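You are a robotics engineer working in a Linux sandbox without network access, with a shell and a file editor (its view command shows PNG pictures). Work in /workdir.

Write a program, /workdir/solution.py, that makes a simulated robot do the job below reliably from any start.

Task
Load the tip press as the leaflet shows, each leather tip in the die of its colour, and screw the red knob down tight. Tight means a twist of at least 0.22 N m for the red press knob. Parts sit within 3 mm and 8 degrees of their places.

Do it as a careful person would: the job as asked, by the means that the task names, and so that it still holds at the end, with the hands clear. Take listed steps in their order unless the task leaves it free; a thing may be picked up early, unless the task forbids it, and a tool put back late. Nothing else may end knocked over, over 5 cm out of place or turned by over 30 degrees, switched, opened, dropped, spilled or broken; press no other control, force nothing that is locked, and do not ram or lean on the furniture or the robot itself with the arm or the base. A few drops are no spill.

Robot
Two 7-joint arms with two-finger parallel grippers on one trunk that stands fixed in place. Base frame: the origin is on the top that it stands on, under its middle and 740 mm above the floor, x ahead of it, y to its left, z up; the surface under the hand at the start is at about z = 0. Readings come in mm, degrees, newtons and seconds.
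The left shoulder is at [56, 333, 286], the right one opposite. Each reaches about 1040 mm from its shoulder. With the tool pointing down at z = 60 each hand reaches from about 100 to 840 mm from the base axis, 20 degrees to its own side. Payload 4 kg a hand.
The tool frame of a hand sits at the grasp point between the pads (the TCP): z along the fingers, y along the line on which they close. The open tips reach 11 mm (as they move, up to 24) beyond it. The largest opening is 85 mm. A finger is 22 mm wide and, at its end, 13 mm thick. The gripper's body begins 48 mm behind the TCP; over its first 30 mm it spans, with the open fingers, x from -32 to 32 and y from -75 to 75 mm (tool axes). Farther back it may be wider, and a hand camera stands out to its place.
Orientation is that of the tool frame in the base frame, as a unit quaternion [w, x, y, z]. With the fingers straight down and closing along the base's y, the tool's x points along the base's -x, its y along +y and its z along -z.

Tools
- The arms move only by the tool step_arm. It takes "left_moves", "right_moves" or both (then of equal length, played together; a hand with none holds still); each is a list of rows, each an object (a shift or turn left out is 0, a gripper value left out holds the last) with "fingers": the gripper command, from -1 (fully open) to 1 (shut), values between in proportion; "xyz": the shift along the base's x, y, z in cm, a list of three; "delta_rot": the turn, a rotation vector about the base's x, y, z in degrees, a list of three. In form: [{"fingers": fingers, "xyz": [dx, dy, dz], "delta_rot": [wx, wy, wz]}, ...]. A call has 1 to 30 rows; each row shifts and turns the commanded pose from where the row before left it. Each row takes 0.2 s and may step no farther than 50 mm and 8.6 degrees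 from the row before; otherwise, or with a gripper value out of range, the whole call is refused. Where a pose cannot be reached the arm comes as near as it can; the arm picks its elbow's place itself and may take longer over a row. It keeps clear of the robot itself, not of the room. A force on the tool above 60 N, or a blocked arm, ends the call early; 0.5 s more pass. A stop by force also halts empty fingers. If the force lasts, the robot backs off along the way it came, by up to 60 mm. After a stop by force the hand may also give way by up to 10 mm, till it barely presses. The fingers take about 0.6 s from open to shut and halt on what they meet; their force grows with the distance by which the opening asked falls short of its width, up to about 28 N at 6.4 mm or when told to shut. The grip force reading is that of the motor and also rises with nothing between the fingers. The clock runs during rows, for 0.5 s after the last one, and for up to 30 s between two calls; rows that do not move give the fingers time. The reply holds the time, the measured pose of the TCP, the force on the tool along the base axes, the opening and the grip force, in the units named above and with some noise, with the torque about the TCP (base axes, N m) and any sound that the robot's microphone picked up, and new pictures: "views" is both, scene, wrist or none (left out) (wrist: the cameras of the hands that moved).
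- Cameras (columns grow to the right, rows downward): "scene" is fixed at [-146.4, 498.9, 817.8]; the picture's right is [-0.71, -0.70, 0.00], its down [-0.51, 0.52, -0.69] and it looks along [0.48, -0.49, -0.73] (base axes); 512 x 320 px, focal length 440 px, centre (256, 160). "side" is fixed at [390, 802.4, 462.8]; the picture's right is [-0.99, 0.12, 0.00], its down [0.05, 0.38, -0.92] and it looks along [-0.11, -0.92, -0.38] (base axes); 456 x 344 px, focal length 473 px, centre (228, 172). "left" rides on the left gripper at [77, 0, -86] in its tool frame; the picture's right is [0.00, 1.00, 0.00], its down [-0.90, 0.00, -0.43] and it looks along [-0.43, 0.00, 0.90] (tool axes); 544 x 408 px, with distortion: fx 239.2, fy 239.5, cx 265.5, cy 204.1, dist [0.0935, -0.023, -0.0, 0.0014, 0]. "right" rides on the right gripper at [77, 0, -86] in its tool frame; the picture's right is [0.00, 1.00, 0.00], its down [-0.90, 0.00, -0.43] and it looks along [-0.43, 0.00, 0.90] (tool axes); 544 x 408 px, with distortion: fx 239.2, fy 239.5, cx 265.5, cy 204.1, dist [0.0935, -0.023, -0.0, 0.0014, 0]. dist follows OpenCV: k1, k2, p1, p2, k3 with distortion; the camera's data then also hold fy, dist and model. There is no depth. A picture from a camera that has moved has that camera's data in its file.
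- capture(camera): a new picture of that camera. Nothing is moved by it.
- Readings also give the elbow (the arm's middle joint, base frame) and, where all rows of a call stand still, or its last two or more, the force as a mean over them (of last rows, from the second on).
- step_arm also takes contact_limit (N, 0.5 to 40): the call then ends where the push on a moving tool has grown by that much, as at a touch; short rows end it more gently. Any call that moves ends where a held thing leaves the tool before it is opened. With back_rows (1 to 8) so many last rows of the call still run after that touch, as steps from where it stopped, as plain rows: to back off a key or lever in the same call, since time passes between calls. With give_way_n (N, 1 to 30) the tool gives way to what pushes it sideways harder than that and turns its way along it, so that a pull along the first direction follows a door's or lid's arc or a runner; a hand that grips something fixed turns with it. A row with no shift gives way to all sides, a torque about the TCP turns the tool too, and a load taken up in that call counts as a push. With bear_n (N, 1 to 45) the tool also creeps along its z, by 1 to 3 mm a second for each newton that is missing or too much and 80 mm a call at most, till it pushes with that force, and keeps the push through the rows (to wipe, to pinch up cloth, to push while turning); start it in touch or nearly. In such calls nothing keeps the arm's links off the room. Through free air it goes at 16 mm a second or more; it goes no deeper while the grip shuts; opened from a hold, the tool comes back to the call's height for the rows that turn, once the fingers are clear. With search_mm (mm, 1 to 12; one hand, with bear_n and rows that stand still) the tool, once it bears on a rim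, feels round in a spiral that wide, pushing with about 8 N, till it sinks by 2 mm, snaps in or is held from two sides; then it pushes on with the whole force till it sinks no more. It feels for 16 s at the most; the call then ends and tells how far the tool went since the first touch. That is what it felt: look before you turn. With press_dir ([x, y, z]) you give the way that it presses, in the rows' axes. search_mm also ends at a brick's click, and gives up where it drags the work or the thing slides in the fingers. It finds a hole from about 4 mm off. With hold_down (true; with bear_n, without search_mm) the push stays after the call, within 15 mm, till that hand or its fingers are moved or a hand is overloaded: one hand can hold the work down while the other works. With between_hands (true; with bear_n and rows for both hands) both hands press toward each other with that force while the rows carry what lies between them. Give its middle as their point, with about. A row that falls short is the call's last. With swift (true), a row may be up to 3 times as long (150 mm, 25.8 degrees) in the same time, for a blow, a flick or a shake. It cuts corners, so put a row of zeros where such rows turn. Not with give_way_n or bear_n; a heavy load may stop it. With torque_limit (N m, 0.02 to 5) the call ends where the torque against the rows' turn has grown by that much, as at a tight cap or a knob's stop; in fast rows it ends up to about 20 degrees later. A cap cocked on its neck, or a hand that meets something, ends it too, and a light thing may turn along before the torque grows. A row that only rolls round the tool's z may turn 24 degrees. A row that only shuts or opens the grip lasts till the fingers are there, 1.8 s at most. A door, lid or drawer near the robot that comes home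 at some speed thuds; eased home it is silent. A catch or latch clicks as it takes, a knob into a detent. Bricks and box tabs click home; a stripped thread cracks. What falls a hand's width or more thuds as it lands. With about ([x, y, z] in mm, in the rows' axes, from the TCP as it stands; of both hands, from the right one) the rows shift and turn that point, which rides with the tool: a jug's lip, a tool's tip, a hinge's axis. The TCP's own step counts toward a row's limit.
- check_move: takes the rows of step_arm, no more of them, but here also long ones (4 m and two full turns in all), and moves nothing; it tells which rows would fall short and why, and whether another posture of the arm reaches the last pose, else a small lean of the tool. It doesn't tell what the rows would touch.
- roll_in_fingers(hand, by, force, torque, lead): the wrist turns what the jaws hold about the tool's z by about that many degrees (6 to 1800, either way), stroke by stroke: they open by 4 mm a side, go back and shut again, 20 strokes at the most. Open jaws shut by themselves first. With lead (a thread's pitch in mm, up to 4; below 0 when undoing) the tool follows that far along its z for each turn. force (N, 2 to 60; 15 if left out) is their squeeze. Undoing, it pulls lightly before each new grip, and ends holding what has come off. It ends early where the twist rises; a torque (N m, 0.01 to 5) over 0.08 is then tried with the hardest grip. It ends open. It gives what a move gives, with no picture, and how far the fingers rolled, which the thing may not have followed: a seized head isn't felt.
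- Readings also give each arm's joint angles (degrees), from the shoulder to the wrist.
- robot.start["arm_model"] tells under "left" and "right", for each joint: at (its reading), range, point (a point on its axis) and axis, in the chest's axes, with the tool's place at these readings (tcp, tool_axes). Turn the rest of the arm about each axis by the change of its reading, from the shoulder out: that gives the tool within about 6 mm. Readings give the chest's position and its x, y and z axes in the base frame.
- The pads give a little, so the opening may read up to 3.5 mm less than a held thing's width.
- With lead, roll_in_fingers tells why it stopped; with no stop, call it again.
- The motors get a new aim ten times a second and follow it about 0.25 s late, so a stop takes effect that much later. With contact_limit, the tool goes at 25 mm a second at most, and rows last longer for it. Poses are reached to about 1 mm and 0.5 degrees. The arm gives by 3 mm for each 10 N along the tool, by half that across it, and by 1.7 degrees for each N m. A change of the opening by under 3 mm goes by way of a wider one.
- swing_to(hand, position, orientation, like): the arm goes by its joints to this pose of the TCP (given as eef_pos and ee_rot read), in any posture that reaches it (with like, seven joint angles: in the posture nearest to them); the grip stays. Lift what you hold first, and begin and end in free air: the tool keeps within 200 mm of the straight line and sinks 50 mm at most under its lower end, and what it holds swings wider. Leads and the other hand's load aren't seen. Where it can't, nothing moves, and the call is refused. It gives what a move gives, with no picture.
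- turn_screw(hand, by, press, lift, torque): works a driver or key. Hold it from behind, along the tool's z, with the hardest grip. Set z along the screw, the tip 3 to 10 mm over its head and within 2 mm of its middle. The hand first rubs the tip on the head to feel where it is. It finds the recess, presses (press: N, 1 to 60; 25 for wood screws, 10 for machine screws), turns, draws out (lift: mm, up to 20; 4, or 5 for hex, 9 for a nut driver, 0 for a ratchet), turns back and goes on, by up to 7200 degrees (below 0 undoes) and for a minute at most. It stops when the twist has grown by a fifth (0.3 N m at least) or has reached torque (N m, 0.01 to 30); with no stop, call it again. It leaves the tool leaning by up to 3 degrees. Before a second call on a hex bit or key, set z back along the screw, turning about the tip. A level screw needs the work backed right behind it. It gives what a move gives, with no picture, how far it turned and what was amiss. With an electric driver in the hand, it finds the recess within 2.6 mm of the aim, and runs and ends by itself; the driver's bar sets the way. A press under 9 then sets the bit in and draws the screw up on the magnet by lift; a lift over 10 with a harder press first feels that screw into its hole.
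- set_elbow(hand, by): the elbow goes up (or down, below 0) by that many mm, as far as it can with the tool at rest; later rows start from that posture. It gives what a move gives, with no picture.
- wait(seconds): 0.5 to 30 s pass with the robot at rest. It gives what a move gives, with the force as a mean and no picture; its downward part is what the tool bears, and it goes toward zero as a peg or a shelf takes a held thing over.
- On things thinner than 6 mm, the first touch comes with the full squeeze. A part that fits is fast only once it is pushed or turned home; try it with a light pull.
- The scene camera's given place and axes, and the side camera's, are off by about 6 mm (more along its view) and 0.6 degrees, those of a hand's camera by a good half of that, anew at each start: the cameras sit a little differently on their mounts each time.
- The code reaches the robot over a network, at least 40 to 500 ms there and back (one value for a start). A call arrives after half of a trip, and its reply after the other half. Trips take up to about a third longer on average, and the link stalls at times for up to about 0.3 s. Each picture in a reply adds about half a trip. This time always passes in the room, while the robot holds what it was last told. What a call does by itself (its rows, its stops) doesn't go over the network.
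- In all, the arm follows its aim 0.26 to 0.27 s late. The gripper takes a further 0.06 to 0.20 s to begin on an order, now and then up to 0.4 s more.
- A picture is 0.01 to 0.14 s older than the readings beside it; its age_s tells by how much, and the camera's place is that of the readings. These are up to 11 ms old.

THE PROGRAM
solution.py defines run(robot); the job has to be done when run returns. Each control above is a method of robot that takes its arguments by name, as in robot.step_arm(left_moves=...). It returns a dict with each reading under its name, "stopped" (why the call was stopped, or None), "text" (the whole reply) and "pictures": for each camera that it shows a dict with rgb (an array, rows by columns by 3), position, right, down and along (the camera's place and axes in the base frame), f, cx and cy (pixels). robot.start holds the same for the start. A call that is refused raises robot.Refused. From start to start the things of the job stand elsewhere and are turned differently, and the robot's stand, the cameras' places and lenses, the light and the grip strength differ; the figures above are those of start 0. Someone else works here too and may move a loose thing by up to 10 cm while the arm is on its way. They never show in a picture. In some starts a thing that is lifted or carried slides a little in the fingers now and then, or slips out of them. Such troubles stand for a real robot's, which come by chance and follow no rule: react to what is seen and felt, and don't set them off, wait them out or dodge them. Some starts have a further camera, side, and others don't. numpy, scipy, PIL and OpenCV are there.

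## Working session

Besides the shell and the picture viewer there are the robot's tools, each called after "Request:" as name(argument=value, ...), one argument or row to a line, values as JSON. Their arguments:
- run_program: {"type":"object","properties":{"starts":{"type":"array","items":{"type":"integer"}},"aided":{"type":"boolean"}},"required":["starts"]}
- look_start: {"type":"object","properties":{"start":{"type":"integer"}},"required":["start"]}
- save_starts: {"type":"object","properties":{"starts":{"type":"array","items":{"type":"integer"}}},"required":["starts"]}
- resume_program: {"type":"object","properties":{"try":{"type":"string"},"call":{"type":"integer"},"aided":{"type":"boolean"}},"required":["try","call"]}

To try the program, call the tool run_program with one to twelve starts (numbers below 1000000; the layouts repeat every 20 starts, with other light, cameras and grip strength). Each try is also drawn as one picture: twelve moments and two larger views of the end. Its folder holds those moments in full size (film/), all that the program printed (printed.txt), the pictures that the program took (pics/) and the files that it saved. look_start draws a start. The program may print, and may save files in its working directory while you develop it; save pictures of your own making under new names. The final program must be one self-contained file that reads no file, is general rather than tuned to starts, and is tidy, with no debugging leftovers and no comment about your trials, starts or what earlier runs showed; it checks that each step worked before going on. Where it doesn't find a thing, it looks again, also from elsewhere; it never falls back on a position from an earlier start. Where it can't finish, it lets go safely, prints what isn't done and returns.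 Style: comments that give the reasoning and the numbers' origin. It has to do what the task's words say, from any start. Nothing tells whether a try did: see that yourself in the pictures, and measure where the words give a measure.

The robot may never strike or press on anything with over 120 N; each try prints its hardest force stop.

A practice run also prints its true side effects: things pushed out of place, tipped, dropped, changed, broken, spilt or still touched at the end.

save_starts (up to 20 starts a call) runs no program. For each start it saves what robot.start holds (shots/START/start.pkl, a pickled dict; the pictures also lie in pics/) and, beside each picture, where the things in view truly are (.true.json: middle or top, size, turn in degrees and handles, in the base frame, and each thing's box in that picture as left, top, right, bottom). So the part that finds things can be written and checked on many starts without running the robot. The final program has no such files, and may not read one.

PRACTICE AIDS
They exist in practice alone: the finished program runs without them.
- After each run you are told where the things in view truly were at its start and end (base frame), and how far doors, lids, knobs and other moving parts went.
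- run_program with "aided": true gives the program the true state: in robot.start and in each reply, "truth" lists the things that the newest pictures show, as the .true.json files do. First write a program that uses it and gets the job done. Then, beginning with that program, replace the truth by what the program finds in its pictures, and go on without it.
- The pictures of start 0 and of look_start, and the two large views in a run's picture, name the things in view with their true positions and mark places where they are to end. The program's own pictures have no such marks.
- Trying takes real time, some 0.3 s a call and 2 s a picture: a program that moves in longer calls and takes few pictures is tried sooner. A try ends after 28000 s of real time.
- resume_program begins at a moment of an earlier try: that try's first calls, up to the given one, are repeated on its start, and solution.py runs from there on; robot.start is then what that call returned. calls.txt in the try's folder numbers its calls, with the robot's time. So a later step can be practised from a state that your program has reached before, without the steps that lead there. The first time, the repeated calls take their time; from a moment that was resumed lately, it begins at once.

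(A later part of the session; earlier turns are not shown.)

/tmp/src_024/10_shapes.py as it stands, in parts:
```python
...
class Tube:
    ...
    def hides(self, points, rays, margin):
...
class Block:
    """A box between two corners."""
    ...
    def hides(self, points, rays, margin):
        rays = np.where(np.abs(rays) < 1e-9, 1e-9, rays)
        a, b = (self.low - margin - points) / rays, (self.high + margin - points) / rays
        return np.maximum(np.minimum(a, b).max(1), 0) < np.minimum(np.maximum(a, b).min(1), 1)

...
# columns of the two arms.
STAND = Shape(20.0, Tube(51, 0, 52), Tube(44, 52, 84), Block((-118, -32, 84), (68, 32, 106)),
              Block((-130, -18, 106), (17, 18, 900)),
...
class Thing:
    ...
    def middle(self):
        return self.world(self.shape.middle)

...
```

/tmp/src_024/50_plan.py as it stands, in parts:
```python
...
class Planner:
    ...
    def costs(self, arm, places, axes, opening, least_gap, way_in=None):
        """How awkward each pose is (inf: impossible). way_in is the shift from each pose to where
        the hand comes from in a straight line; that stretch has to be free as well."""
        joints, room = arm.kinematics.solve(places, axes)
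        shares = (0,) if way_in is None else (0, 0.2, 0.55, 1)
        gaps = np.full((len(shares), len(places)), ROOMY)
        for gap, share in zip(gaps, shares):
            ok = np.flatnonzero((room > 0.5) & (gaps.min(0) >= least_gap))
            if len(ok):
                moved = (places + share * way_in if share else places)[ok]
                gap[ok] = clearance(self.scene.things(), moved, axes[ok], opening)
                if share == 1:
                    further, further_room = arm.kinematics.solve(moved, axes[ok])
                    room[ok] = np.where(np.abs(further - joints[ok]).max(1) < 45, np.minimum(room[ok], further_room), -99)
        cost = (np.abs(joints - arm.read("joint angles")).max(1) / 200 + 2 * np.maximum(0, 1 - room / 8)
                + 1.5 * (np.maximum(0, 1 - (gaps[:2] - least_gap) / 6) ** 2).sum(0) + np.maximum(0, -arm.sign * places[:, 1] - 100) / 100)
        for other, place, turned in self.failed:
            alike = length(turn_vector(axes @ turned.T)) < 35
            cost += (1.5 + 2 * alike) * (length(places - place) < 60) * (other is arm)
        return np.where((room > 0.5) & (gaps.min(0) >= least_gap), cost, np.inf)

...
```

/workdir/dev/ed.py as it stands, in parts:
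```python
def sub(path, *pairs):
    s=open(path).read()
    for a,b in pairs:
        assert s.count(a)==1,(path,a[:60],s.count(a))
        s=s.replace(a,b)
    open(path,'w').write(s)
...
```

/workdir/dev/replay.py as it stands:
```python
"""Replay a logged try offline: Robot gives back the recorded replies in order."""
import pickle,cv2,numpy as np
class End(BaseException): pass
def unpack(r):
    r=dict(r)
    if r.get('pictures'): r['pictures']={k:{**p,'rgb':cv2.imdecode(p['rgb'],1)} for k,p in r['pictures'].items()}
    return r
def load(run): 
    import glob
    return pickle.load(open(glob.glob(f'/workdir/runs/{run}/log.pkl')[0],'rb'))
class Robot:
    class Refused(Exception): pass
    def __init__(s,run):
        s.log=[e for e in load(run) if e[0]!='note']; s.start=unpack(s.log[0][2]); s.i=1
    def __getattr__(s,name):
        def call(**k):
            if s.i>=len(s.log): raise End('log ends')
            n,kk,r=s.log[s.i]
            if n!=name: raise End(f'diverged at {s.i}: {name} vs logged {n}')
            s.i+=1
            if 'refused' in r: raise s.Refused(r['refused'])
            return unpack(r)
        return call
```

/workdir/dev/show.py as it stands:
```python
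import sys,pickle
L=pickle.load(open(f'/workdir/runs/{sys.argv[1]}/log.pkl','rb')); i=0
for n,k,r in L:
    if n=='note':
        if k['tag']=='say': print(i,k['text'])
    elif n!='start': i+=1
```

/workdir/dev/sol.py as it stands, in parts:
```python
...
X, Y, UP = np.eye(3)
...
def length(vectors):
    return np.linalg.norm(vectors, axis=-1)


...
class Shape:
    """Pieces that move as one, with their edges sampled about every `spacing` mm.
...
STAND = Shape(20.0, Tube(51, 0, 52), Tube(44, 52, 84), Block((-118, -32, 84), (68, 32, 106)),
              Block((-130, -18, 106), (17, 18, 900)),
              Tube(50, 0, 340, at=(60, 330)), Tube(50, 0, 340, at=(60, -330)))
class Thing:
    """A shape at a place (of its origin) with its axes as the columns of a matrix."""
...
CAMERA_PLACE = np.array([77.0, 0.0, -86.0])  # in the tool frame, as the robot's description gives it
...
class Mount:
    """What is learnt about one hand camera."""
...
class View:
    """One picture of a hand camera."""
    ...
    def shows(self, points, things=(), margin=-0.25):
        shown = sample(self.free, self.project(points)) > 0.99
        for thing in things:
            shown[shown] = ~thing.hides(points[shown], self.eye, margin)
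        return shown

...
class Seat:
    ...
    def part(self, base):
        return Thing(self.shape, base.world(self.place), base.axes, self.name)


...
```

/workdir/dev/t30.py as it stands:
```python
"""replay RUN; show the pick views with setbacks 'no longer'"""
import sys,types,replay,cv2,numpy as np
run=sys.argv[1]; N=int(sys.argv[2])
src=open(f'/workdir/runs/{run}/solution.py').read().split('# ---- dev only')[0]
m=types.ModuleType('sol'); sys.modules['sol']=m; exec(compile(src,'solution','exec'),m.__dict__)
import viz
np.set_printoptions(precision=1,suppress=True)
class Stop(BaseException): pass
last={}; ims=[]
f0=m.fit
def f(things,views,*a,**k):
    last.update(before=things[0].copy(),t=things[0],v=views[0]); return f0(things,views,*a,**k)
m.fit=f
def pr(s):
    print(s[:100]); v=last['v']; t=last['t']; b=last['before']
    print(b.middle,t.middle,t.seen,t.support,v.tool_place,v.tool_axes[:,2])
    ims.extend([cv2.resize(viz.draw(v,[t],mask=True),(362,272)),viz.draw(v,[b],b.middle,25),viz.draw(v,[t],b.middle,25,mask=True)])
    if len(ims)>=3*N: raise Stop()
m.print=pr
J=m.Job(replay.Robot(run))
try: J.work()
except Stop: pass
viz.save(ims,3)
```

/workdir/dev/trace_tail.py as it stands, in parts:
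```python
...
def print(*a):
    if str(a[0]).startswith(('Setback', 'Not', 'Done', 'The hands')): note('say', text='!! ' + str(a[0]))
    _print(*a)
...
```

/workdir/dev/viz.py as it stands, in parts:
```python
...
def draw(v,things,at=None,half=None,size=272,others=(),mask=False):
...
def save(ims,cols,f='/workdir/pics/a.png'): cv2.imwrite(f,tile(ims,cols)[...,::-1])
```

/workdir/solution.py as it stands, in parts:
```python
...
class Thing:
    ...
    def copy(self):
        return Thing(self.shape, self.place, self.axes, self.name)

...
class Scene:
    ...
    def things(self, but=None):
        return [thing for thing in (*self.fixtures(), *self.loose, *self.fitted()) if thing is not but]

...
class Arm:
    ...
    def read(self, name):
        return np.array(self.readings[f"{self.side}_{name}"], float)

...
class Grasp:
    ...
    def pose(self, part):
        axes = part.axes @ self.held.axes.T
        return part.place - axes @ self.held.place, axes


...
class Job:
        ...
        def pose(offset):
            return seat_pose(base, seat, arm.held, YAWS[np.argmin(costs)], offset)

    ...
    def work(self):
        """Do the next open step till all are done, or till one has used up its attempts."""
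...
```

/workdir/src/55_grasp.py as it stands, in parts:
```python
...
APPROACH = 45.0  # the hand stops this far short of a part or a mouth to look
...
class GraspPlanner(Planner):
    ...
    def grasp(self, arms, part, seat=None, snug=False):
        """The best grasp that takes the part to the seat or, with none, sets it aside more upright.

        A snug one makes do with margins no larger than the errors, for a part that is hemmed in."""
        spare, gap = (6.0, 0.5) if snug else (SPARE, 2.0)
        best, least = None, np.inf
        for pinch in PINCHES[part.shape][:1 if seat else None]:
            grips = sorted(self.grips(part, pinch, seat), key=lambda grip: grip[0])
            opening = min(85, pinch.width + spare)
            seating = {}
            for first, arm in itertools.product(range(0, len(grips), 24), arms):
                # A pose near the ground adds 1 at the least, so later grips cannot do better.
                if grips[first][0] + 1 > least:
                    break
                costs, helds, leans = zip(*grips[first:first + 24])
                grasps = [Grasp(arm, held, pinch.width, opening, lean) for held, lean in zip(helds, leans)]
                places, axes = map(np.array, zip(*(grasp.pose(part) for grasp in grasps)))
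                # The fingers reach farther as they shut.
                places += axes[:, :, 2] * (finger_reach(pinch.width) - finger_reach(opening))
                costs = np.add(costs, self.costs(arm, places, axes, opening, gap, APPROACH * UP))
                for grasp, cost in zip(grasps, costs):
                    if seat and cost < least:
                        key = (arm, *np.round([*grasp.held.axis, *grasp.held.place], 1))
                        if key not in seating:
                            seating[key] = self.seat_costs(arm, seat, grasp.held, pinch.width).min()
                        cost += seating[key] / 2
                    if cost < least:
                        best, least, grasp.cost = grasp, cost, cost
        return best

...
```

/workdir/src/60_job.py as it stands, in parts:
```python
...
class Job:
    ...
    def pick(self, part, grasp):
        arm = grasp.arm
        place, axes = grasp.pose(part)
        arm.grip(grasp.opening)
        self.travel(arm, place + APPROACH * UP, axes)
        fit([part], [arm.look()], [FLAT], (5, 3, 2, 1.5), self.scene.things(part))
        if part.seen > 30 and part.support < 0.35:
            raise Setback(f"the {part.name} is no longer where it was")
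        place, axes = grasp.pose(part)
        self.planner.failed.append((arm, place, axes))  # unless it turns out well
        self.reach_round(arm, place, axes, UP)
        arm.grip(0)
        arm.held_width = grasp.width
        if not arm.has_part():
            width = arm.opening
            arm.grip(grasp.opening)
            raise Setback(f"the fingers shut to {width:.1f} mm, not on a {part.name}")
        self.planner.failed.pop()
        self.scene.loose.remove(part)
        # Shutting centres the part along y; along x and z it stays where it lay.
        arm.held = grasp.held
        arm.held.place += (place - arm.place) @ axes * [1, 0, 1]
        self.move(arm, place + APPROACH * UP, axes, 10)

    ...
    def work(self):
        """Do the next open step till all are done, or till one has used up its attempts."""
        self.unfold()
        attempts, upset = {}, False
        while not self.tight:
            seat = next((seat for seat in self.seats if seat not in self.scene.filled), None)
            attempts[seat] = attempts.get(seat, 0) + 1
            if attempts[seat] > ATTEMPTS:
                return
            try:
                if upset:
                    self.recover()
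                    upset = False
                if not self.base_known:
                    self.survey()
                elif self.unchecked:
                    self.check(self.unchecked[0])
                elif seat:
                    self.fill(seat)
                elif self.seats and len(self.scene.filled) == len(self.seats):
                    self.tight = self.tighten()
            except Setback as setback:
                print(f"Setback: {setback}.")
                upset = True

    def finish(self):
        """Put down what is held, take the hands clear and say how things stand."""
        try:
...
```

View /workdir/pics/a.png

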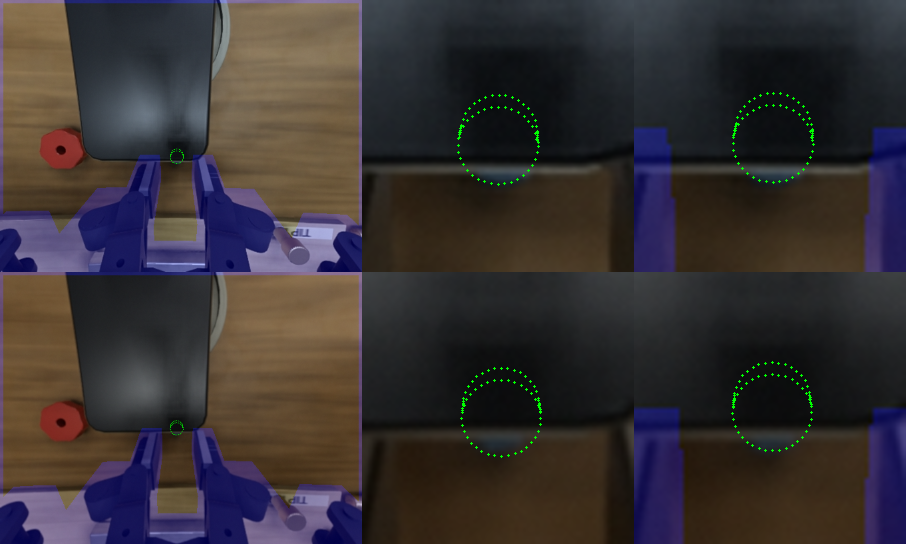

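```bash
cd /workdir/dev; cat > t31.py <<'E'
from viz import *
import replay,sys
L=replay.load('025_start119')
sv=[e for e in L if e[0]=='note' and e[1]['tag']=='survey'][0][1]
M={h:Mount() for h in('left','right')}
for h,m in zip(M,sv['mounts']): M[h].error,M[h].grey,M[h].wood=m
V=[]
for n,k,r in L:
    if n=='capture':
        r=replay.unpack(r); h=k['camera']; V.append(View(r['pictures'][h],M[h],85))
S=Thing(STAND,[0,0,0]); p=np.array([[68.,0,106]])
V=[v for v in V if v.shows(p)[0]]
V.sort(key=lambda v:length(v.eye-p[0])); U=[]
for v in V:
    if all(length(v.eye-u.eye)>45 for u in U): U.append(v)
print([np.round(u.eye) for u in U[:6]])
S.shape=Shape(4.0,*STAND.pieces[:4])
ims=[draw(v,[S],np.array([50.,0,95]),110,size=400) for v in U[:6]]
save([np.uint8(255*(i/255.)**.55) for i in ims],3)
pickle.dump(U,open('/tmp/U.pkl','wb'))
E
python3 t31.py
```

```text
[array([ 50.,  15., 174.]), array([179.,  75., 195.]), array([200., -23., 198.]), array([225.,  55., 318.]), array([279., -85., 280.]), array([456., -11., 215.])]
```

View /workdir/pics/a.png

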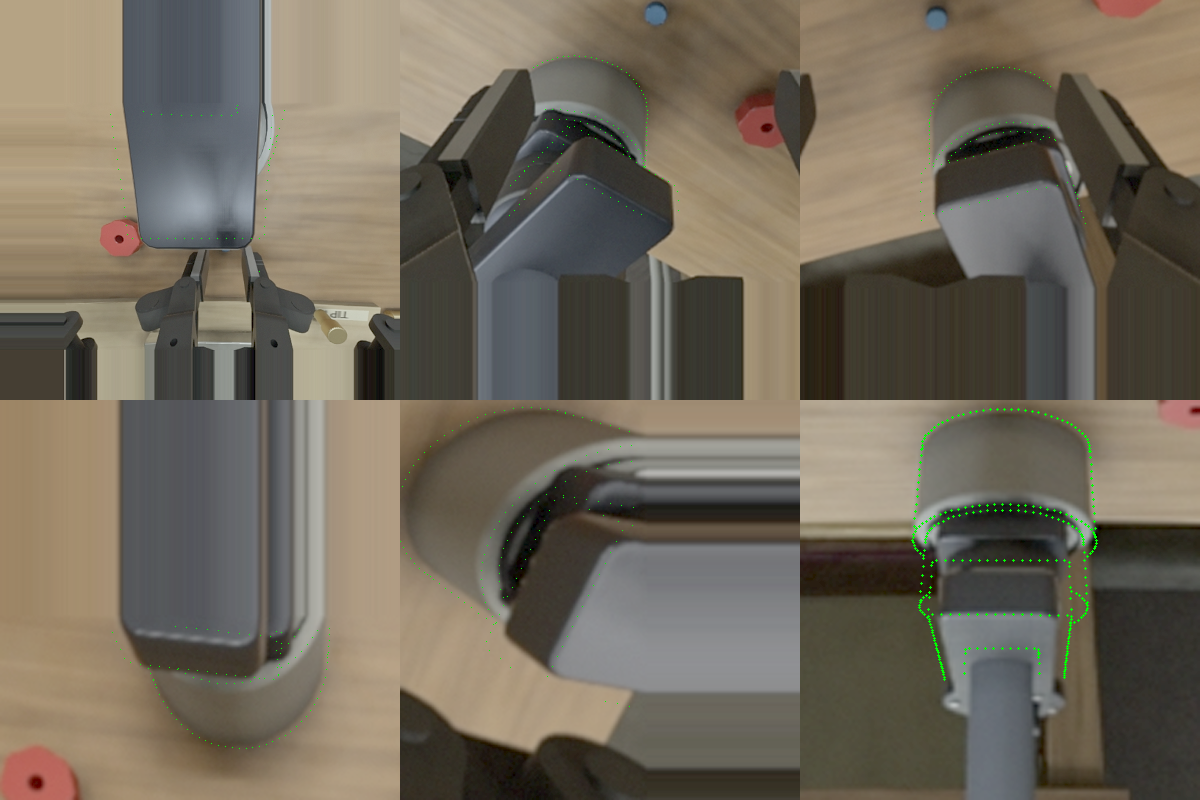

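```bash
cd /workdir; PYTHONPATH=dev python3 - <<'E'
from ed import *
sub('src/10_shapes.py',('Block((-118, -32, 84), (68, 32, 106))','Block((-118, -30, 84), (73, 30, 106))'))
sub('src/55_grasp.py',
('''                for grasp, cost in zip(grasps, costs):
                    if seat and cost < least:
''','''                for grasp, cost, eye in zip(grasps, costs, places + APPROACH * UP + axes @ CAMERA_PLACE):
                    if cost < least:  # the trunk's bracket should not hide the part from the last look
                        cost += 2 * self.scene.stand.hides(part.middle[None], eye, 6)[0]
                    if seat and cost < least:
'''))
sub('src/50_plan.py',('(length(places - place) < 60)','(length(places - place) < 80)'))
sub('src/60_job.py',
('''        self.planner.failed.append((arm, place, axes))  # unless it turns out well
''',''),
('''        self.planner.failed.pop()
''',''),
('''                print(f"Setback: {setback}.")
                upset = True
''','''                print(f"Setback: {setback}.")
                # Whatever the cause, the next attempt should not come to the very same poses.
                self.planner.failed += [(arm, arm.place, arm.axes) for arm in self.arms]
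                upset = True
'''))
E
./build.sh dev/log_tail.py dev/trace_tail.py; cd dev;  python3 t20.py 19 7 0 2>&1 | cut -c1-250; python3 show.py 025_start109 | grep -A6 -B3 '!! Set' | cut -c1-150
```

```text
19: r4 [l5 t0>0]r5 l3 [r13 t82>90][r3 t82>0]r1 r1 none r2 l1 7s
7: r9 r4 l3 r1 l3 r2 r3 l2 4s
0: r5 r3 l3 l2 r1 l1 r4 l2 4s
72 survey base [310.8 -41.8  50.7] 0.69 ['plate', 'knob', 'blue tip', 'plunger', 'black tip', 'plunger', 'brown tip', 'plunger']
79 located brown tip [334.2 214.3   4. ] tilt 0 0.77
89 picked left held [-0.5  0.  29.3] lam 0 w 14.0 sup 0.79
91 !! Setback: the left hand did not get to [340. -42. 111.]: stopped in row 9 (left hand): the held thing left the tool; the commanded pose is now th
106 located brown tip [346.5 165.4   4. ] tilt 0 0.74
117 picked left held [-7.2  0.  28.8] lam 0 w 14.0 sup 0.76
120   held shift [ 0.4 -1.3  0. ] turn [ 0.  0. -0.] 0.54
120   base shift [-0.6 -0.6 -0.1] 0.04 0.82
122   held shift [0.4 0.6 0. ] turn [-0.  0.  0.] 0.44
122   base shift [-0.2 -0.1 -0.1] -0.02 0.8
```

Request:
run_program(
  starts=[139,120,121,122,123,124,125,127,128,130,131,132],
)

```text
start 139: the program ran to its end; ended at 1808 s after 668 calls; force stops 0; side effects: none; picture: runs/026_start139/film.png
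truly, at the start (base frame, mm): tip press base middle [263.0, -10.0, 52.0], turned -90.0 degrees; blue leather tip middle [103.0, 12.0, 4.0], turned 24.0 degrees; brass plunger middle [185.0, 124.0, 23.0], turned 10.0 degrees; brown leather tip middle [88.0, 147.0, 4.0], turned 25.0 degrees; brass plunger middle [225.0, 180.0, 23.0], turned -177.0 degrees; black leather tip middle [278.0, 87.0, 13.0], turned -47.0 degrees; brass plunger middle [186.0, 215.0, 9.0], turned -14.0 degrees; pressure plate middle [322.0, -198.0, 19.0], turned 25.0 degrees; red press knob middle [92.0, -99.0, 11.0], turned -136.0 degrees; tip press leaflet middle [537.0, 11.0, 133.0], turned -79.0 degrees; tip press board middle [268.0, -10.0, 5.0], turned -90.0 degrees
truly, at the end (base frame, mm): tip press base middle [263.0, -10.0, 52.0], turned -90.0 degrees; blue leather tip middle [249.0, 15.0, 29.0], turned 156.0 degrees; brass plunger middle [291.0, -10.0, 47.0], turned -20.0 degrees; brown leather tip middle [291.0, -10.0, 29.0], turned 59.0 degrees; brass plunger middle [249.0, 15.0, 47.0], turned 154.0 degrees; brass plunger middle [250.0, -35.0, 47.0], turned 50.0 degrees; pressure plate middle [263.0, -10.0, 71.0], turned 53.0 degrees; red press knob middle [263.0, -10.0, 91.0], turned -143.0 degrees; cue butt leaflet middle [549.0, 903.0, 513.0], turned -90.0 degrees
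Setback: the fingers shut to 0.0 mm, not on a brown tip.
Setback: the right hand did not get to [ 393. -298.   75.]: no way there is free.
set aside blue tip [ 390.5 -299.7    4.4] lean -30 tilt 0
Setback: the left hand did not get to [247. -36. 111.]: stopped in row 20 (left hand): the held thing left the tool; the commanded pose is now the measured one.
Setback: the fingers shut to 0.1 mm, not on a black tip.
Setback: the fingers shut to 0.1 mm, not on a black tip.
set aside plunger [269.8 119.6  26.5] lean 45.0 tilt 15
Done: the press is loaded and its knob is tight.

start 120: the program ran to its end; ended at 1203 s after 485 calls; force stops 0; side effects: none; picture: runs/026_start120/film.png
truly, at the start (base frame, mm): tip press base middle [308.0, -32.0, 52.0], turned -93.0 degrees; blue leather tip middle [385.0, -78.0, 13.0], turned 60.0 degrees; brass plunger middle [406.0, 209.0, 14.0], turned 76.0 degrees; brown leather tip middle [255.0, 237.0, 4.0], turned 10.0 degrees; brass plunger middle [313.0, 223.0, 14.0], turned 146.0 degrees; black leather tip middle [222.0, -3.0, 13.0], turned 27.0 degrees; brass plunger middle [149.0, 96.0, 14.0], turned 22.0 degrees; pressure plate middle [338.0, -271.0, 15.0], turned 108.0 degrees; red press knob middle [245.0, -203.0, 20.0], turned -36.0 degrees; tip press board middle [313.0, -32.0, 5.0], turned -93.0 degrees; tip press leaflet middle [582.0, 73.0, 133.0], turned -90.0 degrees
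truly, at the end (base frame, mm): tip press base middle [308.0, -32.0, 52.0], turned -93.0 degrees; blue leather tip middle [295.0, -7.0, 29.0], turned -19.0 degrees; brass plunger middle [296.0, -7.0, 47.0], turned -167.0 degrees; brass plunger middle [336.0, -33.0, 47.0], turned 174.0 degrees; black leather tip middle [293.0, -55.0, 29.0], turned 7.0 degrees; brass plunger middle [293.0, -56.0, 47.0], turned -85.0 degrees; pressure plate middle [308.0, -32.0, 71.0], turned -166.0 degrees; red press knob middle [308.0, -32.0, 91.0], turned -20.0 degrees; cue butt leaflet middle [598.0, 903.0, 513.0], turned -90.0 degrees
Done: the press is loaded and its knob is tight.

start 121: the program ran to its end; ended at 1464 s after 543 calls; force stops 0; side effects: none; picture: runs/026_start121/film.png
truly, at the start (base frame, mm): tip press base middle [260.0, -54.0, 52.0], turned 57.0 degrees; blue leather tip middle [135.0, 166.0, 4.0], turned -154.0 degrees; brass plunger middle [397.0, -2.0, 23.0], turned 118.0 degrees; brown leather tip middle [315.0, 59.0, 13.0], turned 14.0 degrees; brass plunger middle [432.0, -147.0, 14.0], turned 178.0 degrees; black leather tip middle [431.0, -71.0, 4.0], turned -135.0 degrees; brass plunger middle [410.0, 209.0, 14.0], turned -124.0 degrees; pressure plate middle [421.0, -306.0, 10.0], turned 42.0 degrees; red press knob middle [237.0, -256.0, 20.0], turned -143.0 degrees; tip press leaflet middle [568.0, 43.0, 133.0], turned -88.0 degrees; tip press board middle [318.0, -60.0, 5.0], turned -90.0 degrees
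truly, at the end (base frame, mm): tip press base middle [259.0, -56.0, 52.0], turned 57.0 degrees; blue leather tip middle [258.0, -83.0, 29.0], turned -125.0 degrees; brass plunger middle [236.0, -41.0, 47.0], turned 145.0 degrees; brown leather tip middle [236.0, -40.0, 29.0], turned 55.0 degrees; brass plunger middle [258.0, -83.0, 47.0], turned 158.0 degrees; black leather tip middle [285.0, -43.0, 29.0], turned 81.0 degrees; brass plunger middle [284.0, -44.0, 47.0], turned -112.0 degrees; pressure plate middle [259.0, -56.0, 71.0], turned 55.0 degrees; red press knob middle [259.0, -56.0, 91.0], turned -130.0 degrees
Setback: the right hand did not get to [259. -83. 111.]: stopped in row 8 (right hand): the held thing left the tool; the commanded pose is now the measured one.
Setback: the fingers shut to 0.0 mm, not on a plunger.
Done: the press is loaded and its knob is tight.

start 122: the program ran to its end; ended at 1810 s after 710 calls; force stops 0; side effects: none; picture: runs/026_start122/film.png
truly, at the start (base frame, mm): tip press base middle [278.0, -63.0, 52.0], turned 97.0 degrees; blue leather tip middle [296.0, -258.0, 13.0], turned -164.0 degrees; brass plunger middle [473.0, -159.0, 9.0], turned 14.0 degrees; brown leather tip middle [256.0, 174.0, 4.0], turned -111.0 degrees; brass plunger middle [384.0, 159.0, 14.0], turned -138.0 degrees; black leather tip middle [312.0, 202.0, 4.0], turned -101.0 degrees; brass plunger middle [320.0, 163.0, 14.0], turned -137.0 degrees; pressure plate middle [221.0, -280.0, 17.0], turned 98.0 degrees; red press knob middle [136.0, 2.0, 11.0], turned -166.0 degrees; tip press leaflet middle [596.0, -123.0, 133.0], turned -97.0 degrees; tip press board middle [313.0, -70.0, 5.0], turned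 -93.0 degrees
truly, at the end (base frame, mm): tip press base middle [277.0, -63.0, 52.0], turned 97.0 degrees; brass plunger middle [288.0, -37.0, 47.0], turned -104.0 degrees; brown leather tip middle [249.0, -66.0, 29.0], turned -116.0 degrees; brass plunger middle [294.0, -86.0, 47.0], turned -115.0 degrees; black leather tip middle [288.0, -38.0, 29.0], turned -32.0 degrees; brass plunger middle [249.0, -67.0, 47.0], turned -150.0 degrees; pressure plate middle [277.0, -63.0, 71.0], turned 123.0 degrees; red press knob middle [277.0, -63.0, 91.0], turned 172.0 degrees
Setback: the right hand did not get to [294. -85. 111.]: stopped in row 1 (right hand): the held thing left the tool; the commanded pose is now the measured one.
Setback: the left hand did not get to [288. -37. 112.]: stopped in row 23 (left hand): the held thing left the tool; the commanded pose is now the measured one.
set aside black tip [179.5  89.1   7. ] lean 0.0 tilt 90
set aside black tip [181.   90.4   7.7] lean 45.0 tilt 45
set aside plunger [418.6 179.4  14.8] lean 45.0 tilt 0
Setback: the left hand did not get to [277. -63. 175.]: stopped in row 11 (left hand): the held thing left the tool; the commanded pose is now the measured one.
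Done: the press is loaded and its knob is tight.

start 123: the program ran to its end; ended at 1125 s after 487 calls; force stops 0; side effects: none; picture: runs/026_start123/film.png
truly, at the start (base frame, mm): tip press base middle [263.0, -10.0, 52.0], turned -90.0 degrees; blue leather tip middle [300.0, 224.0, 4.0], turned 133.0 degrees; brass plunger middle [351.0, -69.0, 23.0], turned 119.0 degrees; brown leather tip middle [204.0, -245.0, 4.0], turned 125.0 degrees; brass plunger middle [127.0, 70.0, 14.0], turned 174.0 degrees; black leather tip middle [300.0, 99.0, 13.0], turned 47.0 degrees; brass plunger middle [397.0, 194.0, 14.0], turned 175.0 degrees; pressure plate middle [103.0, -61.0, 10.0], turned -3.0 degrees; red press knob middle [180.0, 123.0, 20.0], turned 55.0 degrees; tip press leaflet middle [520.0, -58.0, 133.0], turned -82.0 degrees; tip press board middle [268.0, -10.0, 5.0], turned -90.0 degrees
truly, at the end (base frame, mm): tip press base middle [264.0, -8.0, 52.0], turned -90.0 degrees; brass plunger middle [249.0, 17.0, 47.0], turned 119.0 degrees; brown leather tip middle [291.0, -7.0, 29.0], turned -20.0 degrees; brass plunger middle [250.0, -32.0, 47.0], turned 159.0 degrees; black leather tip middle [250.0, -32.0, 29.0], turned 19.0 degrees; brass plunger middle [291.0, -8.0, 47.0], turned 101.0 degrees; pressure plate middle [263.0, -7.0, 71.0], turned 14.0 degrees; red press knob middle [264.0, -8.0, 91.0], turned -14.0 degrees
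Done: the press is loaded and its knob is tight.

start 124: the program ran to its end; ended at 1258 s after 490 calls; force stops 0; side effects: none; picture: runs/026_start124/film.png
truly, at the start (base frame, mm): tip press base middle [297.0, -86.0, 52.0], turned 103.0 degrees; blue leather tip middle [255.0, 148.0, 4.0], turned -129.0 degrees; brass plunger middle [390.0, -37.0, 23.0], turned -12.0 degrees; brown leather tip middle [132.0, 35.0, 4.0], turned 89.0 degrees; brass plunger middle [188.0, 84.0, 14.0], turned 139.0 degrees; black leather tip middle [184.0, -21.0, 4.0], turned -169.0 degrees; brass plunger middle [433.0, 154.0, 14.0], turned -98.0 degrees; pressure plate middle [330.0, -232.0, 19.0], turned 71.0 degrees; red press knob middle [154.0, -108.0, 11.0], turned 140.0 degrees; tip press leaflet middle [586.0, -158.0, 133.0], turned -77.0 degrees; tip press board middle [318.0, -60.0, 5.0], turned -90.0 degrees
truly, at the end (base frame, mm): tip press base middle [297.0, -86.0, 52.0], turned 103.0 degrees; blue leather tip middle [316.0, -107.0, 29.0], turned 128.0 degrees; brass plunger middle [305.0, -59.0, 47.0], turned 112.0 degrees; brown leather tip middle [270.0, -92.0, 29.0], turned 102.0 degrees; brass plunger middle [270.0, -92.0, 47.0], turned 122.0 degrees; black leather tip middle [305.0, -59.0, 29.0], turned 7.0 degrees; brass plunger middle [316.0, -106.0, 47.0], turned -97.0 degrees; pressure plate middle [298.0, -86.0, 71.0], turned 106.0 degrees; red press knob middle [297.0, -86.0, 91.0], turned 120.0 degrees
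Done: the press is loaded and its knob is tight.

start 125: the program ran to its end; ended at 1667 s after 578 calls; force stops 0; side effects: none; picture: runs/026_start125/film.png
truly, at the start (base frame, mm): tip press base middle [178.0, 190.0, 47.0], turned -87.0 degrees; blue leather tip middle [276.0, 178.0, 4.0], turned -100.0 degrees; brass plunger middle [213.0, 2.0, 23.0], turned -79.0 degrees; brown leather tip middle [194.0, -163.0, 13.0], turned -66.0 degrees; brass plunger middle [54.0, -89.0, 14.0], turned 169.0 degrees; black leather tip middle [299.0, 114.0, 13.0], turned -22.0 degrees; brass plunger middle [209.0, -112.0, 23.0], turned -79.0 degrees; pressure plate middle [81.0, -224.0, 10.0], turned -103.0 degrees; red press knob middle [75.0, 99.0, 11.0], turned 122.0 degrees; tip press leaflet middle [469.0, -33.0, 133.0], turned -92.0 degrees; tip press board middle [230.0, -73.0, 5.0], turned -93.0 degrees; cue butt leaflet middle [498.0, 853.0, 513.0], turned -90.0 degrees
truly, at the end (base frame, mm): tip press base middle [177.0, 192.0, 47.0], turned -87.0 degrees; blue leather tip middle [162.0, 214.0, 23.0], turned 25.0 degrees; brass plunger middle [205.0, 194.0, 42.0], turned -121.0 degrees; brown leather tip middle [206.0, 192.0, 25.0], turned 130.0 degrees; brass plunger middle [163.0, 216.0, 41.0], turned -127.0 degrees; black leather tip middle [164.0, 166.0, 26.0], turned 37.0 degrees; brass plunger middle [165.0, 167.0, 44.0], turned 43.0 degrees; pressure plate middle [177.0, 194.0, 66.0], turned 78.0 degrees; red press knob middle [177.0, 195.0, 87.0], turned 49.0 degrees; cue butt leaflet middle [498.0, 853.0, 513.0], turned -90.0 degrees
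set aside brown tip [269.5 -60.9  12.8] lean 0.0 tilt 0
Done: the press is loaded and its knob is tight.

start 127: the program ran to its end; ended at 1206 s after 487 calls; force stops 0; side effects: none; picture: runs/026_start127/film.png
truly, at the start (base frame, mm): tip press base middle [184.0, 67.0, 52.0], turned -125.0 degrees; blue leather tip middle [294.0, 137.0, 13.0], turned -32.0 degrees; brass plunger middle [278.0, 330.0, 14.0], turned 26.0 degrees; brown leather tip middle [249.0, 370.0, 4.0], turned -16.0 degrees; brass plunger middle [7.0, 101.0, 14.0], turned -154.0 degrees; black leather tip middle [299.0, 66.0, 13.0], turned 118.0 degrees; brass plunger middle [156.0, 194.0, 23.0], turned 13.0 degrees; pressure plate middle [279.0, -101.0, 19.0], turned -43.0 degrees; red press knob middle [129.0, -130.0, 11.0], turned -42.0 degrees; tip press leaflet middle [487.0, 39.0, 133.0], turned -92.0 degrees; tip press board middle [218.0, 90.0, 5.0], turned -90.0 degrees
truly, at the end (base frame, mm): tip press base middle [184.0, 67.0, 52.0], turned -125.0 degrees; blue leather tip middle [187.0, 95.0, 29.0], turned 149.0 degrees; brass plunger middle [186.0, 95.0, 47.0], turned 50.0 degrees; brass plunger middle [159.0, 55.0, 47.0], turned -54.0 degrees; black leather tip middle [159.0, 55.0, 29.0], turned 13.0 degrees; brass plunger middle [207.0, 52.0, 47.0], turned -98.0 degrees; pressure plate middle [183.0, 67.0, 71.0], turned -2.0 degrees; red press knob middle [184.0, 67.0, 91.0], turned -63.0 degrees
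Done: the press is loaded and its knob is tight.

start 128: the program ran to its end; ended at 1497 s after 580 calls; force stops 0; side effects: none; picture: runs/026_start128/film.png
truly, at the start (base frame, mm): tip press base middle [219.0, -39.0, 52.0], turned -43.0 degrees; brass plunger middle [395.0, 119.0, 14.0], turned 102.0 degrees; brown leather tip middle [79.0, -86.0, 4.0], turned -19.0 degrees; brass plunger middle [394.0, -7.0, 14.0], turned 72.0 degrees; black leather tip middle [259.0, 80.0, 13.0], turned 108.0 degrees; brass plunger middle [200.0, 180.0, 14.0], turned -126.0 degrees; pressure plate middle [318.0, -336.0, 10.0], turned 81.0 degrees; red press knob middle [183.0, -312.0, 11.0], turned 128.0 degrees; tip press leaflet middle [530.0, -88.0, 133.0], turned -88.0 degrees; tip press board middle [268.0, -60.0, 5.0], turned -90.0 degrees
truly, at the end (base frame, mm): tip press base middle [219.0, -39.0, 52.0], turned -43.0 degrees; brass plunger middle [192.0, -33.0, 47.0], turned 89.0 degrees; brown leather tip middle [238.0, -19.0, 29.0], turned -48.0 degrees; brass plunger middle [227.0, -66.0, 47.0], turned 38.0 degrees; black leather tip middle [227.0, -66.0, 29.0], turned -85.0 degrees; brass plunger middle [238.0, -19.0, 47.0], turned -80.0 degrees; pressure plate middle [219.0, -40.0, 71.0], turned 117.0 degrees; red press knob middle [219.0, -39.0, 91.0], turned 105.0 degrees
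Setback: the left hand did not get to [227. -67. 121.]: stopped in row 11 (left hand): the held thing left the tool; the commanded pose is now the measured one.
set aside plunger [298.9  90.8  18.5] lean 0.0 tilt 90
set aside plunger [298.8  89.7  25.8] lean 45.0 tilt 0
Done: the press is loaded and its knob is tight.

start 130: the program ran to its end; ended at 1250 s after 509 calls; force stops 0; side effects: none; picture: runs/026_start130/film.png
truly, at the start (base frame, mm): tip press base middle [264.0, -97.0, 50.0], turned 0.0 degrees; blue leather tip middle [273.0, 95.0, 13.0], turned 143.0 degrees; brass plunger middle [301.0, 178.0, 14.0], turned -91.0 degrees; brown leather tip middle [437.0, -87.0, 4.0], turned -73.0 degrees; brass plunger middle [163.0, -111.0, 14.0], turned 101.0 degrees; black leather tip middle [249.0, 214.0, 4.0], turned -20.0 degrees; brass plunger middle [200.0, 82.0, 9.0], turned -124.0 degrees; pressure plate middle [339.0, -283.0, 16.0], turned 83.0 degrees; red press knob middle [426.0, -177.0, 14.0], turned 89.0 degrees; tip press leaflet middle [585.0, 32.0, 133.0], turned -97.0 degrees; tip press board middle [318.0, -60.0, 5.0], turned -90.0 degrees
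truly, at the end (base frame, mm): tip press base middle [262.0, -97.0, 50.0], turned 0.0 degrees; brass plunger middle [262.0, -70.0, 46.0], turned 44.0 degrees; brass plunger middle [286.0, -111.0, 46.0], turned -139.0 degrees; brass plunger middle [238.0, -112.0, 45.0], turned 12.0 degrees; pressure plate middle [261.0, -97.0, 70.0], turned 98.0 degrees; red press knob middle [261.0, -97.0, 90.0], turned 127.0 degrees
set aside plunger [269.8  89.9  26.3] lean 45.0 tilt 15
Done: the press is loaded and its knob is tight.

start 131: the program ran to its end; ended at 1671 s after 647 calls; force stops 0; side effects: none; picture: runs/026_start131/film.png
truly, at the start (base frame, mm): tip press base middle [294.0, 89.0, 52.0], turned 18.0 degrees; brass plunger middle [77.0, 100.0, 14.0], turned -47.0 degrees; brown leather tip middle [433.0, 161.0, 4.0], turned 81.0 degrees; brass plunger middle [159.0, -31.0, 14.0], turned -18.0 degrees; black leather tip middle [329.0, 200.0, 13.0], turned -16.0 degrees; brass plunger middle [452.0, 35.0, 14.0], turned -31.0 degrees; pressure plate middle [271.0, -130.0, 19.0], turned 75.0 degrees; red press knob middle [153.0, 138.0, 11.0], turned 66.0 degrees; tip press leaflet middle [569.0, 76.0, 133.0], turned -96.0 degrees; tip press board middle [318.0, 40.0, 5.0], turned -90.0 degrees
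truly, at the end (base frame, mm): tip press base middle [294.0, 89.0, 52.0], turned 18.0 degrees; brass plunger middle [286.0, 116.0, 47.0], turned 15.0 degrees; brown leather tip middle [285.0, 116.0, 29.0], turned 159.0 degrees; brass plunger middle [275.0, 69.0, 47.0], turned -45.0 degrees; black leather tip middle [322.0, 83.0, 29.0], turned 113.0 degrees; brass plunger middle [321.0, 83.0, 47.0], turned 22.0 degrees; pressure plate middle [295.0, 89.0, 71.0], turned 87.0 degrees; red press knob middle [294.0, 89.0, 91.0], turned 72.0 degrees
Setback: the right hand did not get to [275.  68. 111.]: stopped in row 18 (right hand): the held thing left the tool; the commanded pose is now the measured one.
Setback: no hand can grip the black tip at [295. 104.  31.].
set aside plunger [331.4 -29.6  18.8] lean 45.0 tilt 90
set aside plunger [330.1 -30.9  22.8] lean 45.0 tilt 0
Setback: the right hand did not get to [293.  91. 174.]: stopped in row 1 (right hand): the held thing left the tool; the commanded pose is now the measured one.
Done: the press is loaded and its knob is tight.

start 132: the program ran to its end; ended at 1181 s after 476 calls; force stops 0; side effects: none; picture: runs/026_start132/film.png
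truly, at the start (base frame, mm): tip press base middle [223.0, -27.0, 49.0], turned -149.0 degrees; blue leather tip middle [413.0, 198.0, 4.0], turned 23.0 degrees; brass plunger middle [397.0, 17.0, 23.0], turned 167.0 degrees; brass plunger middle [385.0, 111.0, 23.0], turned -51.0 degrees; black leather tip middle [260.0, 248.0, 4.0], turned -72.0 degrees; brass plunger middle [415.0, -36.0, 23.0], turned 2.0 degrees; pressure plate middle [394.0, -211.0, 19.0], turned 180.0 degrees; red press knob middle [305.0, 101.0, 20.0], turned -92.0 degrees; tip press leaflet middle [573.0, 70.0, 133.0], turned -95.0 degrees; tip press board middle [329.0, -19.0, 5.0], turned -90.0 degrees
truly, at the end (base frame, mm): tip press base middle [221.0, -27.0, 49.0], turned -149.0 degrees; blue leather tip middle [237.0, -3.0, 28.0], turned 172.0 degrees; brass plunger middle [235.0, -3.0, 45.0], turned 152.0 degrees; brass plunger middle [235.0, -51.0, 45.0], turned 54.0 degrees; black leather tip middle [195.0, -27.0, 24.0], turned -8.0 degrees; brass plunger middle [193.0, -27.0, 42.0], turned -87.0 degrees; pressure plate middle [220.0, -28.0, 68.0], turned -118.0 degrees; red press knob middle [218.0, -28.0, 88.0], turned -72.0 degrees
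Done: the press is loaded and its knob is tight.
```

```bash
cd /workdir/dev; ls ../runs/026_start131; python3 show.py 026_start131 | grep -v "shift\|feel" | cut -c1-150 | head -24; echo;  python3 show.py 026_start139 | grep -v "shift\|feel" | cut -c1-150 | head -30
```

```text
calls.txt
film
film.png
log.pkl
pics
printed.txt
solution.py
72 survey base [293.5  89.1  51.2] 0.71 ['plate', 'blue tip', 'knob', 'plunger', 'plunger', 'black tip', 'plunger', 'brown tip', 'plunger']
80 located brown tip [432.5 161.3   3.9] tilt 0 0.73
91 picked left held [ 0.5  0.  28.7] lam 0 w 13.6 sup 0.71
117 seated brown tip True t 290.4
128 located blue tip [168.7 257.6   4. ] tilt 0 0.88
142 picked right held [ 0.1  0.  28.9] lam 0 w 13.9 sup 0.83
147 !! Setback: the right hand did not get to [275.  68. 111.]: stopped in row 18 (right hand): the held thing left the tool; the commanded pose is no
166 located blue tip [210.8  -0.2   3.9] tilt 0 0.79
176 picked left held [-6.1  0.  29. ] lam 0 w 13.8 sup 0.77
207 seated blue tip True t 500.9
251 located black tip [294.9 103.7  31. ] tilt 90 0.45
251 !! Setback: no hand can grip the black tip at [295. 104.  31.].
258 located black tip [392.3 194.   12.5] tilt 0 0.85
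268 picked left held [ 0.2  0.  28.9] lam 0 w 13.8 sup 0.84
298 seated black tip True t 749.7
304 located plunger [76.4 99.2 14. ] tilt 0 0.84
314 picked right held [-0.5  0.  41.5] lam 0 w 18.8 sup 0.77
347 seated plunger True t 855.0
353 located plunger [451.7  35.8  13.9] tilt 180 0.69
363 picked left held [-7.7  0.  17.6] lam 135 w 14.0 sup 0.75
371 set aside plunger [331.4 -29.6  18.8] lean 45.0 tilt 90
378 located plunger [158.4 -31.   13.9] tilt 0 0.7
388 picked left held [-1.1  0.  39.8] lam 0 w 18.6 sup 0.59
414 seated plunger True t 996.4

71 survey base [262.5  -9.9  50.8] 0.71 ['plate', 'blue tip', 'knob', 'black tip', 'plunger', 'brown tip', 'plunger', 'plunger']
82 located brown tip [ 87.9 146.9   3.9] tilt 0 0.73
92 !! Setback: the fingers shut to 0.0 mm, not on a brown tip.
100 located brown tip [ 95.  147.2   4. ] tilt 0 0.79
110 picked right held [ 0.6  0.  29. ] lam 0 w 13.1 sup 0.79
137 seated brown tip True t 363.0
148 located blue tip [103.7  11.8   4. ] tilt 0 0.8
158 picked right held [12.  0. 27.] lam 30 w 13.4 sup 0.79
159 !! Setback: the right hand did not get to [ 393. -298.   75.]: no way there is free.
169 set aside blue tip [ 390.5 -299.7    4.4] lean -30 tilt 0
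176 located blue tip [ 390.5 -296.6    4. ] tilt 0 0.84
186 picked right held [ 0.7  0.  29.1] lam 0 w 13.6 sup 0.87
216 seated blue tip True t 559.0
222 located black tip [276.7  86.5  12.9] tilt 0 0.7
232 picked left held [-0.1  0.  29.3] lam 0 w 13.7 sup 0.76
234 !! Setback: the left hand did not get to [247. -36. 111.]: stopped in row 20 (left hand): the held thing left the tool; the commanded pose is now 
289 located black tip [100.2  85.6   4. ] tilt 0 0.75
299 !! Setback: the fingers shut to 0.1 mm, not on a black tip.
307 located black tip [107.3  99.    4. ] tilt 0 0.79
317 !! Setback: the fingers shut to 0.1 mm, not on a black tip.
325 located black tip [118.3 105.1   4. ] tilt 0 0.74
336 picked right held [ 0.2  0.  27.6] lam 0 w 13.8 sup 0.81
367 seated black tip True t 962.3
373 located plunger [185.8 123.2  23.2] tilt 0 0.64
383 picked right held [-0.4  0.  40.7] lam 0 w 18.4 sup 0.71
409 seated plunger True t 1045.3
419 located plunger [224.7 179.9  23.1] tilt 0 0.63
433 picked right held [ 0.4  0.  40.8] lam 0 w 18.8 sup 0.69
460 seated plunger True t 1161.5
470 located plunger [185.9 214.6   8.8] tilt 82 0.61
```

View /workdir/runs/026_start131/film.png

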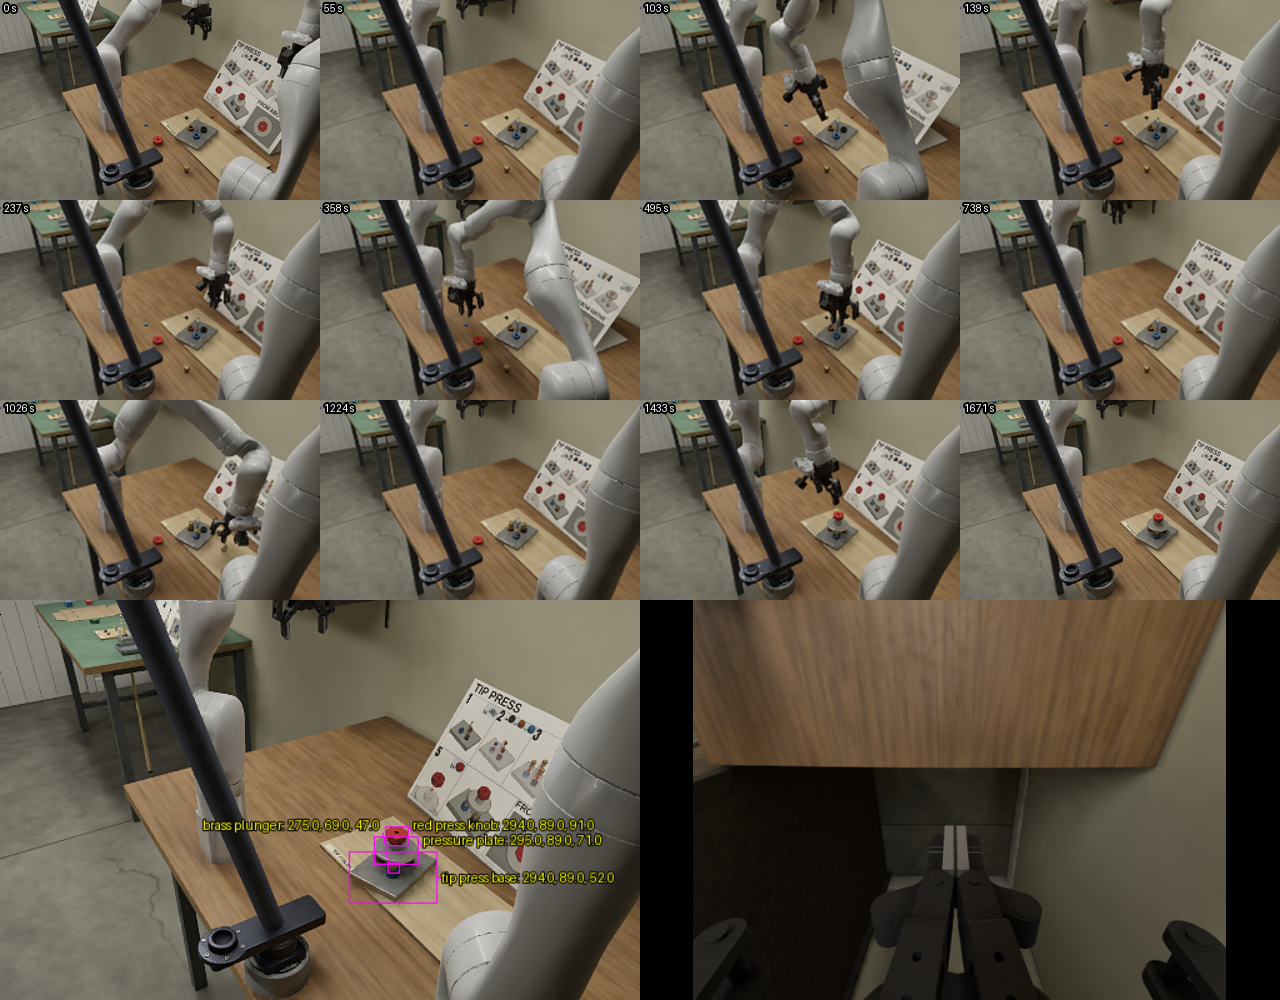

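```bash
cd /workdir/dev; cat > t32.py <<'E'
"""replay RUN; print picks and pictures around empty grasps"""
import sys,types,replay,cv2,numpy as np
run=sys.argv[1]; N=int(sys.argv[2])
src=open(f'/workdir/runs/{run}/solution.py').read().split('# ---- dev only')[0]
m=types.ModuleType('sol'); sys.modules['sol']=m; exec(compile(src,'solution','exec'),m.__dict__)
import viz
np.set_printoptions(precision=1,suppress=True)
class Stop(BaseException): pass
last={}; ims=[]
f0=m.fit
def f(things,views,*a,**k):
    last.update(before=things[0].copy(),t=things[0],v=views[0]); return f0(things,views,*a,**k)
m.fit=f
p0=m.Job.pick
def pick(J,part,g):
    try: p0(J,part,g)
    except m.Setback as e:
        v=last['v']; t=last['t']; b=last['before']; pl,ax=g.pose(part)
        print('held middle',g.held.middle,'axis',g.held.axis,'cost',round(g.cost,1),'| moved by look',t.middle-b.middle,round(t.support,2),'| err',(g.arm.place-pl)@ax,'tool x',ax[:,0],str(e)[:30])
        ims.extend([cv2.resize(viz.draw(v,[t],mask=True),(362,272)),viz.draw(v,[t],b.middle,25)])
        if len(ims)>=2*N: raise Stop()
        raise
m.Job.pick=pick; m.print=lambda s:None
J=m.Job(replay.Robot(run))
try: J.work()
except (Stop,replay.End): pass
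viz.save(ims,4)
E
python3 t32.py 026_start139 3; python3 show.py 026_start121 | grep -v "shift\|feel" | grep -A2 -B2 "shut to" | cut -c1-150
```

```text
held middle [ 0.   0.  24.8] axis [ 0.  0. -1.] cost 3.4 | moved by look [ 0.3  0.3 -0. ] 0.73 | err [ 1.1 -0.2 -0.9] tool x [ 0.3  1.  -0. ] the fingers shut to 0.0 mm, no
held middle [ 0.   0.  24.8] axis [ 0.  0. -1.] cost 5.1 | moved by look [ 0.1 -0.6 -0. ] 0.81 | err [-0.1 -0.2 -2. ] tool x [1. 0. 0.] the fingers shut to 0.1 mm, no
held middle [ 0.   0.  24.8] axis [ 0.  0. -1.] cost 6.6 | moved by look [-0.2  0.6 -0. ] 0.71 | err [ 0.2 -0.4 -1.3] tool x [-0.5  0.9 -0. ] the fingers shut to 0.1 mm, no
249 seated black tip True t 633.1
255 located plunger [250.3 -42.   38.2] tilt 0 0.47
265 !! Setback: the fingers shut to 0.0 mm, not on a plunger.
279 located plunger [396.1  -2.3  22. ] tilt 1 0.77
293 picked right held [-0.6  0.  40.7] lam 0 w 19.0 sup 0.84Traceback (most recent call last):
  File "/workdir/dev/t32.py", line 27, in <module>
    viz.save(ims,4)
    ~~~~~~~~^^^^^^^
  File "/workdir/dev/viz.py", line 29, in save
    def save(ims,cols,f='/workdir/pics/a.png'): cv2.imwrite(f,tile(ims,cols)[...,::-1])
                                                              ~~~~^^^^^^^^^^
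  File "/workdir/dev/viz.py", line 17, in tile
    return np.vstack([np.hstack(ims[i:i+cols]) for i in range(0,len(ims),cols)])
           ~~~~~~~~~^^^^^^^^^^^^^^^^^^^^^^^^^^^^^^^^^^^^^^^^^^^^^^^^^^^^^^^^^^^^
    return _nx.concatenate(arrs, 0, dtype=dtype, casting=casting)
           ~~~~~~~~~~~~~~~^^^^^^^^^^^^^^^^^^^^^^^^^^^^^^^^^^^^^^^
ValueError: all the input array dimensions except for the concatenation axis must match exactly, but along dimension 1, the array at index 0 has size 1268 and the array at index 1 has size 1358
```

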